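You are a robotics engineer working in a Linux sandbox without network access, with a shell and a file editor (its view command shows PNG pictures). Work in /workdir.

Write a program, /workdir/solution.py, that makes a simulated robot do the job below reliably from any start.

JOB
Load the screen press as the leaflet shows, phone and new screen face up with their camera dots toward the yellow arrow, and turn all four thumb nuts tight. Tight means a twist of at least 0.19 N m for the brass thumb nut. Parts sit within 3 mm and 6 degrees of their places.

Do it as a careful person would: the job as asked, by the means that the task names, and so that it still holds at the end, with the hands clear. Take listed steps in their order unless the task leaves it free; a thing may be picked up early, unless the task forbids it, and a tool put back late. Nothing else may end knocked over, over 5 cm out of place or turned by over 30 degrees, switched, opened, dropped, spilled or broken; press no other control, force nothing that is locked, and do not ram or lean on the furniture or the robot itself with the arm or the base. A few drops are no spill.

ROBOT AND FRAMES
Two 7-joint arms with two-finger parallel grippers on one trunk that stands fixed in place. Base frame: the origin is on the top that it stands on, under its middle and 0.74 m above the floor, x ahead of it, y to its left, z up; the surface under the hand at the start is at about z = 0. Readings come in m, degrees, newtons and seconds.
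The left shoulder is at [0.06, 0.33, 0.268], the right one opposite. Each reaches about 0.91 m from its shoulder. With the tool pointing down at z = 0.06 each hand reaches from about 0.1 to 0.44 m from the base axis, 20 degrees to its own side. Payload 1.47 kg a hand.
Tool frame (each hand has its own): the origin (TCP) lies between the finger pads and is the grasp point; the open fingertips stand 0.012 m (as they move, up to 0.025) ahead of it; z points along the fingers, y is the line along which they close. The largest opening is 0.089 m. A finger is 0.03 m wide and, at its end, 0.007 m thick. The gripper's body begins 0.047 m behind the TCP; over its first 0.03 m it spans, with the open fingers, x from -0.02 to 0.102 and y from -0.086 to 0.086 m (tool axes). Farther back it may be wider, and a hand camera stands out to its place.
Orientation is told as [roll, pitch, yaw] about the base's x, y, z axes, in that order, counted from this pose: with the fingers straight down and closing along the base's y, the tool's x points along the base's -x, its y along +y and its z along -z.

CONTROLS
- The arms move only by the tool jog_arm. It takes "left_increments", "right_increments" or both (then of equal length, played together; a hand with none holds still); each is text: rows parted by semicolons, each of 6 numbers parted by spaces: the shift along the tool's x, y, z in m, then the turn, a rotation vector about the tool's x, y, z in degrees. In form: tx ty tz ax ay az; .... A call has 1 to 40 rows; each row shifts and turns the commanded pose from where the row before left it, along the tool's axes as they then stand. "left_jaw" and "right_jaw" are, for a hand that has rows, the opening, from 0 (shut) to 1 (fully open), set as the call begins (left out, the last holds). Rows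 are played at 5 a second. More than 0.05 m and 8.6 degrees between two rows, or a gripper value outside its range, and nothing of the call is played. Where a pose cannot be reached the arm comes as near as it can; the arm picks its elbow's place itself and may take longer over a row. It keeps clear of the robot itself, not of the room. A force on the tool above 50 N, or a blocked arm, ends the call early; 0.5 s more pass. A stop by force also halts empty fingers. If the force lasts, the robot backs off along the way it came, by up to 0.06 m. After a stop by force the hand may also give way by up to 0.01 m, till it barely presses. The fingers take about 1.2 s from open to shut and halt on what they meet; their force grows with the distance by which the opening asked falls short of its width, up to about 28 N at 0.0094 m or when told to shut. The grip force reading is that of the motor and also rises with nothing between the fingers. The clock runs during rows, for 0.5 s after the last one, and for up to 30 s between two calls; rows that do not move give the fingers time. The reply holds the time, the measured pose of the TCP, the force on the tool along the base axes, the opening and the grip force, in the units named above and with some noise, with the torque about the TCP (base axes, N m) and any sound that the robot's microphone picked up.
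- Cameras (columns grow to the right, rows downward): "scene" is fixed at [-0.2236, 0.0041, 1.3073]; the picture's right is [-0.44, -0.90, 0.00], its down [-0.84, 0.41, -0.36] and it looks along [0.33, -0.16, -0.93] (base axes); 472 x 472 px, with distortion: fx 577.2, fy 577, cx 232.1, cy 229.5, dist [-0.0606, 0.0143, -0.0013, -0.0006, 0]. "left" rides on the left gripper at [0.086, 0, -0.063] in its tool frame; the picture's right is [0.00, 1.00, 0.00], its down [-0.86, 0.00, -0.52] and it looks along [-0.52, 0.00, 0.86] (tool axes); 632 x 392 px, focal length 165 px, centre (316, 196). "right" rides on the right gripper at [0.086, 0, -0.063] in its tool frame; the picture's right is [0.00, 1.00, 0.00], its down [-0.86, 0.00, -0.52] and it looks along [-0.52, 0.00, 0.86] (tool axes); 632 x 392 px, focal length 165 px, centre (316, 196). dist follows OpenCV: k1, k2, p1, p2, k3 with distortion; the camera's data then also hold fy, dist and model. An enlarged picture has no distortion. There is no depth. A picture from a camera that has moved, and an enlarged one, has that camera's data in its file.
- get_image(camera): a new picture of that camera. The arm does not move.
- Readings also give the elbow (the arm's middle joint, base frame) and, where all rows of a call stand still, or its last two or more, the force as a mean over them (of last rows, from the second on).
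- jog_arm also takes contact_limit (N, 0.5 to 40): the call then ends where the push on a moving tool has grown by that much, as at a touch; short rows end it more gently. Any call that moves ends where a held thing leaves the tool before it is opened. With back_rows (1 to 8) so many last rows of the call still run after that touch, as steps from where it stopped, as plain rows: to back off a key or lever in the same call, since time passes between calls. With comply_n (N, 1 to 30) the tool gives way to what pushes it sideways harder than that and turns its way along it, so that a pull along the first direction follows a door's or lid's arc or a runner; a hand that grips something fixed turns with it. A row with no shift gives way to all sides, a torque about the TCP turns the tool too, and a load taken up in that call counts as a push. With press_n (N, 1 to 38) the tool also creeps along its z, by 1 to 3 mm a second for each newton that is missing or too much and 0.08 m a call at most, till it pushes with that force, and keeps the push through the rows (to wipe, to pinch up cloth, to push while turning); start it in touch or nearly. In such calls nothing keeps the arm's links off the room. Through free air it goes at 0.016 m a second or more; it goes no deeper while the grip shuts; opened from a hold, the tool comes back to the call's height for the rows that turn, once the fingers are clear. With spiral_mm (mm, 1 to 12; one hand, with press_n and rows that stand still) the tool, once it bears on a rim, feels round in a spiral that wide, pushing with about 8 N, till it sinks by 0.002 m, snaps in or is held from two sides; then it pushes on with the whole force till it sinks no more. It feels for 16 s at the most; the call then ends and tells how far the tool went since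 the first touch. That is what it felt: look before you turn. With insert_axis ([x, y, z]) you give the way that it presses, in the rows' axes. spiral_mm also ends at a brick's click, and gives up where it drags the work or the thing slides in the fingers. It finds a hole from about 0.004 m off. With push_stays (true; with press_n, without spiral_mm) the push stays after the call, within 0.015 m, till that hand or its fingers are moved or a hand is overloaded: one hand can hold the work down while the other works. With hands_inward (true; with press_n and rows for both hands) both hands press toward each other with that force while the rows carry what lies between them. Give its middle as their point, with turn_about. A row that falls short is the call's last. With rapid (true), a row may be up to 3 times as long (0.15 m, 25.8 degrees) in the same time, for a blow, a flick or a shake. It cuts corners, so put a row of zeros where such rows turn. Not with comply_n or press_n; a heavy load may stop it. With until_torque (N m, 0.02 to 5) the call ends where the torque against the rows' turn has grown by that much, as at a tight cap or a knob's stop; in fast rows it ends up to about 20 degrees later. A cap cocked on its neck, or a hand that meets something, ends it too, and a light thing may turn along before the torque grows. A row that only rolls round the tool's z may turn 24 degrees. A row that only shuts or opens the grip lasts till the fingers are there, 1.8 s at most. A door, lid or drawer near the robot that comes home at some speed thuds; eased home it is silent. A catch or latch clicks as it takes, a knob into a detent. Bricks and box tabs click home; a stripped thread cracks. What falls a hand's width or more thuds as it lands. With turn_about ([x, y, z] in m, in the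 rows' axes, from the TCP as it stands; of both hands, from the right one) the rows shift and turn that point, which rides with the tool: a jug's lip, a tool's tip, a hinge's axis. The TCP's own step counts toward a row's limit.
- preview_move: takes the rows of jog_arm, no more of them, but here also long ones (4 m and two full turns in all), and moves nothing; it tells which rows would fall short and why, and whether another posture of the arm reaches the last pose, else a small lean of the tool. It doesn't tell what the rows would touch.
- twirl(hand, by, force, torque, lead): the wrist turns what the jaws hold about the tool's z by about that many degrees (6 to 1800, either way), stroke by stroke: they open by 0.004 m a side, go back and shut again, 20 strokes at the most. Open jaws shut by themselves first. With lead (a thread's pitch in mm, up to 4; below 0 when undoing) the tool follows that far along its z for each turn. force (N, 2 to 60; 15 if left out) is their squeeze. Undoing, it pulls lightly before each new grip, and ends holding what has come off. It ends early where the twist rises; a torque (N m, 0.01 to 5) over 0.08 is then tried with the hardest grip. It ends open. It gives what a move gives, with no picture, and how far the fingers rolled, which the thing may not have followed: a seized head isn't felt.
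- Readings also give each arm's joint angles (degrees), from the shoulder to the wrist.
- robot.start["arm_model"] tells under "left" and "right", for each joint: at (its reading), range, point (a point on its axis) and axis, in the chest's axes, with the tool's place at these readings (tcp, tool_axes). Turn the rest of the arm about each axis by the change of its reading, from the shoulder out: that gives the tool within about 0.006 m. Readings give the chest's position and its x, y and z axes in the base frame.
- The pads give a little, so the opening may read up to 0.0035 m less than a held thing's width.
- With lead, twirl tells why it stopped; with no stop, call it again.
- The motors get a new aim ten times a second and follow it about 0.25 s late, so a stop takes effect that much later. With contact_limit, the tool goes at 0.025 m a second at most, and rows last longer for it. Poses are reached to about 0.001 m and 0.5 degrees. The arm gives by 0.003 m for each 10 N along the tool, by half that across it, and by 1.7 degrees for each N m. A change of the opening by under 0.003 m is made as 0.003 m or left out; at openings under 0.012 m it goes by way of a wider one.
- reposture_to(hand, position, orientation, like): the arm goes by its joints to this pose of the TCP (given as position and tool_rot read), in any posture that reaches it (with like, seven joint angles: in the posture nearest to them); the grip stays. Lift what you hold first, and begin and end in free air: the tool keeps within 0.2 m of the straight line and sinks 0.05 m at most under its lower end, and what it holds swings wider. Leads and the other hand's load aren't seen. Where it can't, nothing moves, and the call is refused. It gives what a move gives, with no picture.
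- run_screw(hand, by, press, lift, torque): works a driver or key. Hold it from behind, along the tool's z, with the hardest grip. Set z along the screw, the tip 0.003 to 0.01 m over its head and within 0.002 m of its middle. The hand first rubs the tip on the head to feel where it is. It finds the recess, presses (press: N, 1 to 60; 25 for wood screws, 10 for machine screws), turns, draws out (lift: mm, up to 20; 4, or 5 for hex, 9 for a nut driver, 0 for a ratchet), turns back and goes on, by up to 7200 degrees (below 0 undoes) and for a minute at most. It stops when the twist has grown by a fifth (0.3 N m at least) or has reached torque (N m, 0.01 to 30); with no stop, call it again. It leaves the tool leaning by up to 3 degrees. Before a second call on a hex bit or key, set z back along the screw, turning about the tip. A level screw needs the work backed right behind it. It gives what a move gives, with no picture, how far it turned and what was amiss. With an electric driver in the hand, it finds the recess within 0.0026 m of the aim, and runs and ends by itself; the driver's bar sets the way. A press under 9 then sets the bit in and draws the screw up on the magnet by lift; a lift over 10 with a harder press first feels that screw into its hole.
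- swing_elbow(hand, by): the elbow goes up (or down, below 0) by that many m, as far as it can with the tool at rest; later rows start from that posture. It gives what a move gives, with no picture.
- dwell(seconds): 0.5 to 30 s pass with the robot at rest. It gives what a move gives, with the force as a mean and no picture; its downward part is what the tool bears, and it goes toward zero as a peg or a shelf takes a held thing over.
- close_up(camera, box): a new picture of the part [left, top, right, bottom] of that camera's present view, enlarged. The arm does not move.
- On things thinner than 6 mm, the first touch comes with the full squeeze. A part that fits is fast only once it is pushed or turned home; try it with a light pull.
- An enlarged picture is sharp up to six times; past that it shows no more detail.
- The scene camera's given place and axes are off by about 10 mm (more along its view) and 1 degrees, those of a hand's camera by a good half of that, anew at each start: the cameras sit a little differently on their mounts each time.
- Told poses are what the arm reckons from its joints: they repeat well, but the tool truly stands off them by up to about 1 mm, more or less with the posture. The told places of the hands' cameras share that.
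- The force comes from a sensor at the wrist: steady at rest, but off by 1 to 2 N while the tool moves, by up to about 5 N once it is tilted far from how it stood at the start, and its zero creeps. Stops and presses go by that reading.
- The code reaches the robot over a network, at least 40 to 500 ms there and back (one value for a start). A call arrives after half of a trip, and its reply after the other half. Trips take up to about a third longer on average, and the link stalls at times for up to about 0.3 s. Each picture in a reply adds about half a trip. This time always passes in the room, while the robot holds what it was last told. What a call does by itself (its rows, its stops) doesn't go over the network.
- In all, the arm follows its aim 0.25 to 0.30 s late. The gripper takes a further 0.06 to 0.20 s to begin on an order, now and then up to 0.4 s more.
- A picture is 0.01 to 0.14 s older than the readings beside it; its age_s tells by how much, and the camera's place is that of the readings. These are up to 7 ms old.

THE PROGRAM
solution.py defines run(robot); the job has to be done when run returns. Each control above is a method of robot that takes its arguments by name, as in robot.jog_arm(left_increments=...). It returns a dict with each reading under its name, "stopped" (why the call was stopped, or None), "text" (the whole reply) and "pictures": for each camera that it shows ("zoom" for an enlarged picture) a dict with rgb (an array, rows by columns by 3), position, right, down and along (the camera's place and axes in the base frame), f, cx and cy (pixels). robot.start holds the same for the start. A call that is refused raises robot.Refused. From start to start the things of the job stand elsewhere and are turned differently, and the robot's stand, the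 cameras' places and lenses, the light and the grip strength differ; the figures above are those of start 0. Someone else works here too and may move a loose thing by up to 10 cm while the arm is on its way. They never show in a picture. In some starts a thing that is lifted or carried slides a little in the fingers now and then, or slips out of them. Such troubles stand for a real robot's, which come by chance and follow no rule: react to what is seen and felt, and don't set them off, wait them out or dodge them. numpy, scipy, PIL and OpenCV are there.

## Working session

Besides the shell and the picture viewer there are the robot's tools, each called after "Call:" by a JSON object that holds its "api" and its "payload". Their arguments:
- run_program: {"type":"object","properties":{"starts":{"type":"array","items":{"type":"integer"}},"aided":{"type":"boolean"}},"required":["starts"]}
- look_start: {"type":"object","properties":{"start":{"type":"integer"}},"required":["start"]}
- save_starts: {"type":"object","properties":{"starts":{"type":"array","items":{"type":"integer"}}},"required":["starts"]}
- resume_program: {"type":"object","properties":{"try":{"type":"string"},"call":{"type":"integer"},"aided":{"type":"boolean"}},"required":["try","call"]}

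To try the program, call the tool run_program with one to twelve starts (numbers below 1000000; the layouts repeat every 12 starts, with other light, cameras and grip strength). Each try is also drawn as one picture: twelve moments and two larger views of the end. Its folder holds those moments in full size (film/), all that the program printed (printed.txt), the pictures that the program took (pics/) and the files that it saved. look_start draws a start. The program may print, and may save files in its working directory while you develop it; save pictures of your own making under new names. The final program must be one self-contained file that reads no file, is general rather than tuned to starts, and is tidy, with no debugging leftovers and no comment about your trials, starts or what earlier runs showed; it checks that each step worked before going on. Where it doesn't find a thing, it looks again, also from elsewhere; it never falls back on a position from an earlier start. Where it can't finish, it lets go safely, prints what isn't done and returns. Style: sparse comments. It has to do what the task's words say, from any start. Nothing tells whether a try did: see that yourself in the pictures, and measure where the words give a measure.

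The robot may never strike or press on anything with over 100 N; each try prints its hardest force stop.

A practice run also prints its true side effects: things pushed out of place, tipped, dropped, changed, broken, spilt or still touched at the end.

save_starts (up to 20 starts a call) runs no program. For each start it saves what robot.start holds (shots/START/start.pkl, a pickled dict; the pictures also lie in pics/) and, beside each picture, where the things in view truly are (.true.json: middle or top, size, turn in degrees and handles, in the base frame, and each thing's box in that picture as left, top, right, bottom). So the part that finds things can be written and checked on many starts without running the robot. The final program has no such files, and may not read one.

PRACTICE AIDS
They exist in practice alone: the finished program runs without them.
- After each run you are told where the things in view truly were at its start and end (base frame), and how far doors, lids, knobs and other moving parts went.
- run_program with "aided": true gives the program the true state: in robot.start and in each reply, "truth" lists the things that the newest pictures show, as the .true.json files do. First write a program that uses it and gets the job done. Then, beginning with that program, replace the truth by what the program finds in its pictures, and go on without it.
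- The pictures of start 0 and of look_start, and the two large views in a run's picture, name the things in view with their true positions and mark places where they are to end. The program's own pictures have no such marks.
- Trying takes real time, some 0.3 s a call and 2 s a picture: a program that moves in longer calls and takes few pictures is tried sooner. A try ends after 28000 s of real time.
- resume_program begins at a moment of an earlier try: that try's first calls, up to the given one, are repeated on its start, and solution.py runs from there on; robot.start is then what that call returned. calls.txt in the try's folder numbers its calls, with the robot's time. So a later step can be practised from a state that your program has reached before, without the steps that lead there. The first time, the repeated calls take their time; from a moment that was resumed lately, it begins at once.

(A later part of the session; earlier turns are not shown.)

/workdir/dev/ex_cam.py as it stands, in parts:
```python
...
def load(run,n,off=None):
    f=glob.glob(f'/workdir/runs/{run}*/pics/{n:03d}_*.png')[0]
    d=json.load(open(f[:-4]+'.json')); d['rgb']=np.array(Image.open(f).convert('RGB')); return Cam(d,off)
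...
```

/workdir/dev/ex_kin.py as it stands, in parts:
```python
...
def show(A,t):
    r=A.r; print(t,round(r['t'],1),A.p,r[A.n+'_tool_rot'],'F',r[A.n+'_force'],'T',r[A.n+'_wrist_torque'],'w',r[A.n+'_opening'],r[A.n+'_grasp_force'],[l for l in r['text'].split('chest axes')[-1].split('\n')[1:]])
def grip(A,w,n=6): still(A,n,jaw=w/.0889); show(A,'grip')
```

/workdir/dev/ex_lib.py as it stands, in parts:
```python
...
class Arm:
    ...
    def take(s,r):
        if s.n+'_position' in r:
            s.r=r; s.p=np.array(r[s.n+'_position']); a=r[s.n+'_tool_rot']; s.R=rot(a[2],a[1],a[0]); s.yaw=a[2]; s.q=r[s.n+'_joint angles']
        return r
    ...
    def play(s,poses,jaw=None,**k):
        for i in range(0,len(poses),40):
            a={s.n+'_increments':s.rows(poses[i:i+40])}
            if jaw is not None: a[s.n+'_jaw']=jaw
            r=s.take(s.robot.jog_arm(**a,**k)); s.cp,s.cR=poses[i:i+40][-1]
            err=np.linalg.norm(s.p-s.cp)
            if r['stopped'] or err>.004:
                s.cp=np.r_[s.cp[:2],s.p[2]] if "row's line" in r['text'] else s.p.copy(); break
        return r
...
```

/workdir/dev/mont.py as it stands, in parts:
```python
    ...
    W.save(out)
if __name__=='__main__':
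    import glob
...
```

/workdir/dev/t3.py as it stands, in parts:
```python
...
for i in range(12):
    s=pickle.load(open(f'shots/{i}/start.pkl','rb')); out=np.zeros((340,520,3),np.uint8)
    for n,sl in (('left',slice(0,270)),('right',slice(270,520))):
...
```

View /workdir/v/a.png

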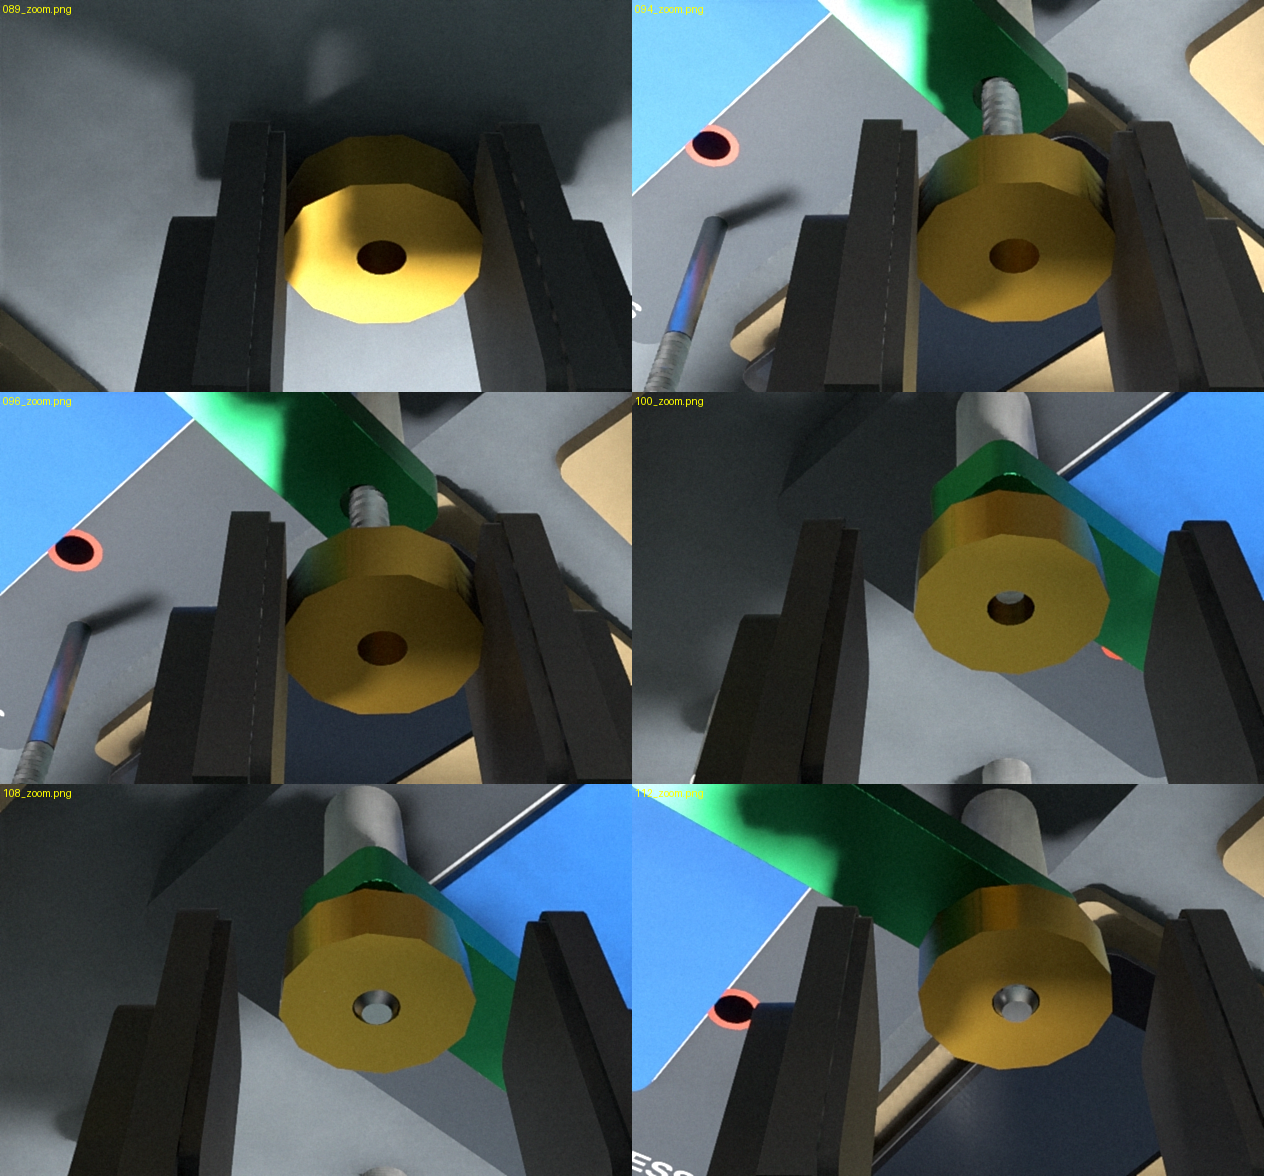

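```bash
mkdir -p /workdir/src; cd /workdir; cat > src/a_motion.py <<'E'
"""Load the screen press as its leaflet shows and tighten the four thumb nuts."""
import itertools
import math

import cv2
import numpy as np
from scipy.ndimage import gaussian_filter1d, map_coordinates
from scipy.optimize import least_squares
from scipy.spatial.transform import Rotation

UP = np.array([0., 0., 1.])
OPEN = .0889
HOVER = .125
CLUTTER = .066


class Trouble(Exception):
    """A step did not work, but may be tried again."""


def unit(v):
    return v / np.linalg.norm(v, axis=-1, keepdims=True)


def wrap(a):
    return (a + 180) % 360 - 180


def turn(axis, degrees):
    return Rotation.from_rotvec(np.radians(degrees) * np.asarray(axis, float)).as_matrix()


def heading(v):
    return math.degrees(math.atan2(v[1], v[0]))


def level(degrees):
    return np.array([math.cos(math.radians(degrees)), math.sin(math.radians(degrees)), 0.])


def tool_axes(side, lean=0.):
    """Fingers down and the camera toward the heading `side`; `lean` tips the body that way too."""
    return turn(UP, side) @ turn([0, 1, 0], lean) @ np.diag([1., -1., -1.])


def tip_depth(opening):
    """How far the fingertips stand ahead of the TCP."""
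    return math.sqrt(.055 ** 2 - (.0355 - (OPEN - opening) / 2) ** 2) - .0300


# ---------------------------------------------------------------- kinematics

SHOULDER = {'left': np.array([.06, .33, .268]), 'right': np.array([.06, -.33, .268])}
SENSE = {'left': -1, 'right': 1}
UPPER, FORE = np.array([.0525, 0, .293]), np.array([-.0775, 0, .3425])
WRIST_OFFSET, HAND_LENGTH = .076, .2468
LOW = np.array([-175, -116, -175, -3, -175, -95, -175.])
HIGH = np.array([175, 118, 175, 181, 175, 178, 175.])
PLAIN_WRISTS = (0, 25, -25)
FOLDED_WRISTS = (-150, -165, -135, -120)


def forward(name, q):
    """TCP, tool axes and balls (x, y, z, radius) round the links, for rows of joint angles."""
    q = np.radians(np.atleast_2d(q))
    R, frames = np.eye(3), []
    for j in range(7):
        R = R @ Rotation.from_rotvec(q[:, j, None] * ([0, 1, 0] if j % 2 else SENSE[name] * UP)).as_matrix()
        frames.append(R)
    shoulder = SHOULDER[name]
    elbow = shoulder + frames[2] @ UPPER
    wrist = elbow + frames[3] @ FORE
    neck = wrist - WRIST_OFFSET * frames[5][:, :, 0]
    links = ((shoulder, 0, [(0, s * .045, 0, .06) for s in (-1, 1)]),
             (shoulder, 2, [(0, 0, z, .058) for z in (.1, .2)]),
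             (elbow, 3, [(0, s * .045, 0, .058) for s in (-1, 1)] + [(-.0775, 0, z, .052) for z in (.06, .15, .24)]),
             (wrist, 4, [(0, s * .045, 0, .05) for s in (-1, 1)]),
             (neck, 6, [(0, 0, z, .045) for z in (0, .05, .1)]))
    balls = [np.c_[base + frames[j] @ b[:3], np.full(len(q), b[3])] for base, j, some in links for b in some]
    return neck + HAND_LENGTH * R[:, :, 2], R * [-1, -1, 1], np.stack(balls, 1)


def inverse(name, p, R, swivel):
    """Joint angles for a pose. The wrist stands `swivel` degrees round the tool from the shoulder's side."""
    sense, z = SENSE[name], R[:, 2]
    neck = p - HAND_LENGTH * z
    back = (SHOULDER[name] - neck) * [1, 1, 0]
    aside = turn(-z, swivel * sense) @ unit(back - z * (back @ z))
    wrist, axis6 = neck + WRIST_OFFSET * aside, np.cross(z, aside)
    span = np.linalg.norm(wrist - SHOULDER[name])
    upper, fore = np.linalg.norm(UPPER), np.linalg.norm(FORE)
    if not abs(upper - fore) < span < upper + fore:
        return []
    line = (wrist - SHOULDER[name]) / span
    bend = math.acos((span ** 2 + fore ** 2 - upper ** 2) / (2 * span * fore)) + math.atan2(-FORE[0], FORE[2])
    flat = line - axis6 * (line @ axis6)
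    c = math.cos(bend) / np.linalg.norm(flat)
    if abs(c) > 1:
        return []
    across = math.sqrt(1 - c * c) * np.cross(axis6, unit(flat))
    axis5 = c * unit(flat) - across * np.sign(across[2])
    axis4 = unit(np.cross(line, axis5))
    elbow = wrist - FORE[2] * axis5 - FORE[0] * np.cross(axis4, axis5)
    axis3 = turn(axis4, -math.degrees(math.atan2(UPPER[0], UPPER[2]))) @ unit(elbow - SHOULDER[name])

    def angle(a, b, axis):
        return math.degrees(math.atan2(np.cross(a, b) @ axis, a @ b))

    rest = [angle(axis3, axis5, axis4) % 360, sense * angle(axis4, axis6, axis5), angle(axis5, z, axis6),
            sense * angle(axis6, -R[:, 1], z)]
    axis2 = unit(np.cross(UP, axis3))
    found = [np.r_[sense * angle(np.array([0, 1., 0]), a, UP), angle(UP, axis3, a), sense * angle(a, axis4, axis3), rest]
             for a in (-axis2, axis2)]
    return [q for q in found if (q > LOW + 5).all() and (q < HIGH - [5, 5, 5, 3, 5, 5, 8]).all()]


def finger_points(opening):
    tip, y = tip_depth(opening), opening / 2
    side = [(x, y + t, tip - up) for x in np.linspace(-.015, .015, 7)
            for t, up in ((.001, 0), (.007, 0), (.007, .007), (.0125, .013), (.0125, .025), (.0125, .036), (.019, .046))]
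    return np.array([(a, s * b, c) for a, b, c in side for s in (-1, 1)])


def body_points(opening):
    points = [(x * half, y, z) for half, z in ((.02, -.042), (.026, -.07), (.034, -.1))
              for x in (-1, 1) for y in np.linspace(-.052, .052, 5)]
    points += [(0, s * (.054 + .37 * opening), -.035 - .35 * opening) for s in (-1, 1)]
    points += [(x, y, z) for x, z in ((.075, -.055), (.102, -.047), (.106, -.075), (.09, -.12), (.06, -.13))
               for y in (-.018, .018)]
    points += [(-.055, y, z) for y in (-.015, .015) for z in (-.08, -.12)]
    return np.array(points)


def box_distance(P, middle, half):
    d = np.abs(P - middle) - half
    return np.linalg.norm(np.maximum(d, 0), axis=-1) + np.minimum(d.max(-1), 0)


def post_distance(P, xy, radius, top):
    d = np.stack([np.linalg.norm(P[..., :2] - xy[:2], axis=-1) - radius, P[..., 2] - top], -1)
    return np.linalg.norm(np.maximum(d, 0), axis=-1) + np.minimum(d.max(-1), 0)


class Room:
    """What stands fixed round the arms."""
    LEAFLET_WIDTH, LEAFLET_HEIGHT, LEAFLET_SLOPE = .437, .28, 69.

    def __init__(self):
        self.leaflet = None

    def leaflet_distance(self, P):
        foot, facing, half = (np.array([.43, -.15, 0]), 0., .33) if self.leaflet is None else self.leaflet
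        d = (P - foot) @ turn(UP, facing)
        slope = level(self.LEAFLET_SLOPE)
        d = np.stack([d[..., 2] * slope[0] - d[..., 0] * slope[1], np.abs(d[..., 1]) - half,
                      d[..., 2] - self.LEAFLET_HEIGHT], -1)
        return np.linalg.norm(np.maximum(d, 0), axis=-1) + np.minimum(d.max(-1), 0)

    def distance(self, P):
        """Distance from the walls, the furniture behind, the leaflet and the trunk."""
        x, y, z = np.moveaxis(P, -1, 0)
        mast = np.hypot(x + .015 + .25 * np.maximum(z - .125, 0), y) - .024
        return np.min([.625 - x, y + .82, .56 - y, np.maximum(x + .15, z - .36), self.leaflet_distance(P), mast,
                       post_distance(P, np.zeros(2), .052, .05), post_distance(P, np.zeros(2), .042, .09),
                       box_distance(P, [-.019, 0, .106], [.091, .027, .022])], 0)

    @staticmethod
    def column_distance(P, name):
        base = SHOULDER[name]
        return np.min([post_distance(P, base, .065, .014), post_distance(P, base, .048, .33),
                       box_distance(P, base * [1, 1, 0] + [-.06, 0, .02], [.045, .03, .03])], 0)


class Arm:
    def __init__(self, robot, name, room):
        self.robot, self.name, self.room = robot, name, room
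        self.other = None
        self.load = np.empty((0, 3))
        self.read(robot.start)
        self.jaw = self.opening

    def read(self, reply):
        name = self.name
        self.reply = reply
        self.p = np.array(reply[name + '_position'], float)
        self.R = Rotation.from_euler('xyz', reply[name + '_tool_rot'], degrees=True).as_matrix() * [-1, 1, -1]
        self.q = np.array(reply[name + '_joint angles'], float)
        self.opening = reply[name + '_opening']
        self.force = np.array(reply.get(name + '_mean force', reply[name + '_force']), float)
        self.torque = np.array(reply[name + '_wrist_torque'], float)
        return reply

    def hand_clearance(self, P):
        """Distance of points of this hand from the room and from the robot's other parts."""
        balls = forward(self.other.name, self.other.q)[2][0]
        hand = self.other.p + np.array([[0, 0, 0], [0, 0, -.06], [.07, 0, -.08]]) @ self.other.R.T
        balls = np.r_[balls, np.c_[hand, [.06, .09, .05]]]
        other = (np.linalg.norm(P[..., None, :] - balls[:, :3], axis=-1) - balls[:, 3]).min(-1)
        return np.min([self.room.distance(P), other - .005] + [self.room.column_distance(P, n) for n in SHOULDER], 0)

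    def clearance(self, q, opening, floor=-1., load=None):
        """Least distance from anything, for each row of joint angles."""
        p, R, balls = forward(self.name, q)
        points = np.r_[body_points(opening), finger_points(opening)[::5], self.load if load is None else load]
        P = p[:, None] + points @ R.transpose(0, 2, 1)
        links = balls[:, 2:]
        fixed = np.minimum(self.hand_clearance(links[:, 2:, :3]) - links[:, 2:, 3] - .004, links[:, 2:, 2] - .12).min(1)
        end = np.concatenate([np.dstack([P, np.zeros(P.shape[:2])]), balls[:, 9:]], 1)
        own = np.linalg.norm(end[:, :, None, :3] - balls[:, None, :4, :3], axis=-1) - end[..., 3:] - balls[:, None, :4, 3]
        fore = np.linalg.norm(P[:, :, None] - balls[:, None, 6:9, :3], axis=-1) - balls[:, None, 6:9, 3]
        return np.min([self.hand_clearance(P).min(1), fixed, own.min((1, 2)) + .008, fore.min((1, 2)) + .008,
                       P[..., 2].min(1) - floor], 0)

    def postures(self, p, R, wrists=PLAIN_WRISTS + FOLDED_WRISTS):
        return [(swivel, q) for swivel in wrists for q in inverse(self.name, p, R, swivel)]

    def way_is_free(self, a, b):
        steps = np.linspace(0, 1, int(np.abs(b - a).max() / 4) + 3)
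        gap = self.clearance(a + steps[:, None] * (b - a), self.opening, CLUTTER)
        return (gap >= np.minimum(.012, min(gap[0], gap[-1]) - .001)).all()

    def stations(self):
        """Postures in free air by which a way may go."""
        found = []
        for bearing, reach, z in ((0, .3, .16), (-35, .28, .18), (30, .3, .2), (-10, .22, .2), (-65, .25, .16)):
            if self.name == 'left':
                bearing = -bearing * .5 - 20
            p = SHOULDER[self.name] * [1, 1, 0] + reach * level(bearing) + z * UP
            for swivel in (0, FOLDED_WRISTS[0]):
                found += inverse(self.name, p, tool_axes(bearing + swivel * SENSE[self.name]), swivel)
        return found

    def ways(self, goal):
        """Free ways to a posture, as lists of postures, the short ones first."""
        start = self.q

        def raised(q):
            p, R, balls = forward(self.name, q)
            out = balls[0, 9:11, :3].mean(0) - balls[0, 11, :3]
            swivel = wrap(heading(out) - heading(SHOULDER[self.name] - balls[0, 11, :3])) * SENSE[self.name]
            inward = unit((np.array([.27, p[0, 1], 0]) - p[0]) * [1, 1, 0] + 1e-6)
            found = [k for shift in (.05 * UP, .04 * UP + .07 * inward) for k in inverse(self.name, p[0] + shift, R[0], swivel)]
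            return [k for k in found if np.abs(k - q).max() < 60]

        def length(way):
            return sum(np.abs(b - a).max() + 25 for a, b in zip([start] + way, way))

        def rolled(q, like):
            return np.r_[q[:6], like[6]]

        first, last, stations = raised(start), raised(goal), self.stations()
        vias = [[]] + [[k] for k in first + last + [rolled(start, goal), rolled(goal, start)]]
        vias += [[a, b] for a in first for b in last]
        middles = [[rolled(k, like)] for k in stations for like in (start, goal)]
        middles += [[rolled(a, start), rolled(b, goal)] for a, b in itertools.permutations(stations, 2)]
        vias += [a + m + b for m in middles for a in [[]] + [[k] for k in first[-1:]] for b in [[]] + [[k] for k in last[-1:]]]
        known = {}
        for way in sorted((via + [goal] for via in vias), key=length):
            for a, b in zip([start] + way, way):
                key = a.tobytes() + b.tobytes()
                if key not in known:
                    known[key] = self.way_is_free(a, b)
                if not known[key]:
                    break
            else:
                yield way

    def travel(self, goal):
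        """Go through free air to a posture."""
        refused = set()
        for _ in range(6):
            if np.abs(goal - self.q).max() < 1:
                return
            way = next((w for w in self.ways(goal) if not any(q.tobytes() in refused for q in w[:-1])
                        and (len(w) > 1 or goal.tobytes() not in refused)), None)
            if way is None:
                break
            for q in way:
                p, R, _ = forward(self.name, q)
                angles = Rotation.from_matrix(R[0] * [-1, 1, -1]).as_euler('xyz', degrees=True)
                try:
                    reply = self.read(self.robot.reposture_to(hand=self.name, position=p[0].tolist(),
                                                              orientation=angles.tolist(), like=q.tolist()))
                except self.robot.Refused as why:
                    log('refused', self.name, self.q, q.round(), why)  #DEV
                    refused.add(q.tobytes())
                    break
                if np.abs(q - self.q).max() > 12: log('other posture', self.name, q.round(), self.q)  #DEV
                if reply['stopped']:
                    raise Trouble(reply['stopped'])
            else:
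                return
        raise Trouble('the %s arm finds no way' % self.name)

    def fly(self, p, R, wrists=PLAIN_WRISTS + FOLDED_WRISTS):
        """Go to a pose in free air, in the nearest good posture."""
        found = [q for _, q in self.postures(np.asarray(p, float), R, wrists)]
        if found:
            gaps = self.clearance(np.array(found), self.opening)
            found = [q for q, gap in zip(found, gaps) if gap > .008]
        if not found:
            raise Trouble('out of reach for the %s arm' % self.name)
        self.travel(min(found, key=lambda q: np.abs(q - self.q).sum()))

    def jog(self, rows, **options):
        text = '; '.join(' '.join('%.6f' % v for v in row) for row in rows)
        return self.read(self.robot.jog_arm(**{self.name + '_increments': text}, **options))

    def move(self, p, R=None, step=.03, rest=1, **options):
        """Go in a straight line; returns why the move was stopped, if it was."""
        spin = np.zeros(3) if R is None else Rotation.from_matrix(self.R.T @ R).as_rotvec(degrees=True)
        shift = self.R.T @ (p - self.p)
        n = min(int(max(np.linalg.norm(shift) / step, np.linalg.norm(spin) / 7)) + 1, 40 - rest)
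        rows = [np.r_[turn(spin, -i / n) @ shift / n, spin / n] for i in range(n)]
        return self.jog(rows + [np.zeros(6)] * rest, **options)['stopped']

    def go(self, p, R=None, **options):
        stopped = self.move(p, R, **options)
        if stopped or np.linalg.norm(self.p - p) > .005:
            raise Trouble(stopped or 'the %s arm fell short' % self.name)

    def settle(self, p, R, within=.0002):
        for _ in range(4):
            askew = np.degrees(Rotation.from_matrix(self.R.T @ R).magnitude())
            if np.linalg.norm(self.p - p) < within and askew < .25:
                break
            self.go(p, R, rest=2)

    def grip(self, opening):
        self.jaw = float(np.clip(opening, 0, OPEN))
        rows = 3 + int(abs(self.opening - self.jaw) / .014)
        self.jog([np.zeros(6)] * rows, **{self.name + '_jaw': self.jaw / OPEN})

    def park(self):
        side = -SENSE[self.name]
        p = np.array([.32, .37, .17] if self.name == 'left' else [.27, -.55, .16])
        folded = self.q[5] < 0
        bearing = heading(p - SHOULDER[self.name])
        if np.linalg.norm(self.p - p) > .02:
            self.fly(p, tool_axes(bearing + side * 100 * folded), FOLDED_WRISTS if folded else PLAIN_WRISTS)
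E
cat > src/dev.py <<'E'
import pickle, time
np.set_printoptions(precision=4, suppress=True, linewidth=200)
def log(*a): print(*a, flush=True)
E
cat > dev/t8.py <<'E'
import pickle,time,sys
src=open('src/a_motion.py').read()+open('src/dev.py').read(); exec(src)
class Fake:
    class Refused(Exception): pass
    def __init__(s,i): s.start=pickle.load(open(f'shots/{i}/start.pkl','rb')); s.st=dict(s.start)
    def reposture_to(s,hand,position,orientation,like):
        print('   ',hand,np.round(position,3),np.round(orientation),np.round(like))
        s.st.update({hand+'_position':position,hand+'_tool_rot':orientation,hand+'_joint angles':like}); return dict(s.st)
if __name__=='__main__':
  for i in (0,5):
    rb=Fake(i); room=Room(); L,R=Arm(rb,'left',room),Arm(rb,'right',room); L.other,R.other=R,L
    print(forward('left',L.q)[:2],L.p,L.R, L.clearance(L.q,OPEN),R.clearance(R.q,OPEN))
    t=time.time(); R.park(); L.park(); print(time.time()-t)
    R.fly([.23,-.17,.125],tool_axes(0),(-150,)); print(time.time()-t)
    R.fly([.2,-.48,.125],tool_axes(0),FOLDED_WRISTS); print(time.time()-t)
    R.fly([.5,-.52,.125],tool_axes(-90),PLAIN_WRISTS); print(time.time()-t)
    R.fly([.23,-.17,.125],tool_axes(0),(-150,)); print(time.time()-t); R.park()
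    L.fly([.14,.25,.125],tool_axes(-60)); print(time.time()-t)
    L.fly([.23,-.17,.125],tool_axes(0),(0,)); print(time.time()-t)
E
python3 dev/t8.py
```

```text
(array([[ 0.4584, -0.0601,  0.2204]]), array([[[-1.    ,  0.0014,  0.0001],
        [ 0.0014,  1.    , -0.0002],
        [-0.0001, -0.0002, -1.    ]]])) [ 0.4591 -0.0597  0.2203] [[-1.  0. -0.]
 [-0.  1. -0.]
 [-0.  0. -1.]] [0.0342] [0.0805]
    right [ 0.27 -0.55  0.16] [  0.   0. 134.] [-92. -39.  44. 154.  30.  60. -25.]
    left [ 0.388 -0.06   0.26 ] [-0. -0. -0.] [  27.    7.   24.  104.   -3.   70. -128.]
    left [0.32 0.37 0.17] [  -0.   -0. -171.] [ -9. -40.   0. 161.   0.  59.  -0.]
0.07709550857543945
    right [ 0.289 -0.491  0.18 ] [  0.  -0. 102.] [-128.   22.  108.  131.  155.  -59. -107.]
    right [ 0.23  -0.17   0.125] [  0.  -0. 180.] [ -63.   20.  118.  145.  156.  -47. -107.]
0.17826151847839355
    right [ 0.2   -0.48   0.125] [  -0.    0. -180.] [-141.   44.  119.  154.  135.  -60. -167.]
0.20373296737670898Traceback (most recent call last):
  File "/workdir/dev/t8.py", line 16, in <module>
    R.fly([.5,-.52,.125],tool_axes(-90),PLAIN_WRISTS); print(time.time()-t)
    ~~~~~^^^^^^^^^^^^^^^^^^^^^^^^^^^^^^^^^^^^^^^^^^^^
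  File "<string>", line 302, in fly
Trouble: out of reach for the right arm
```

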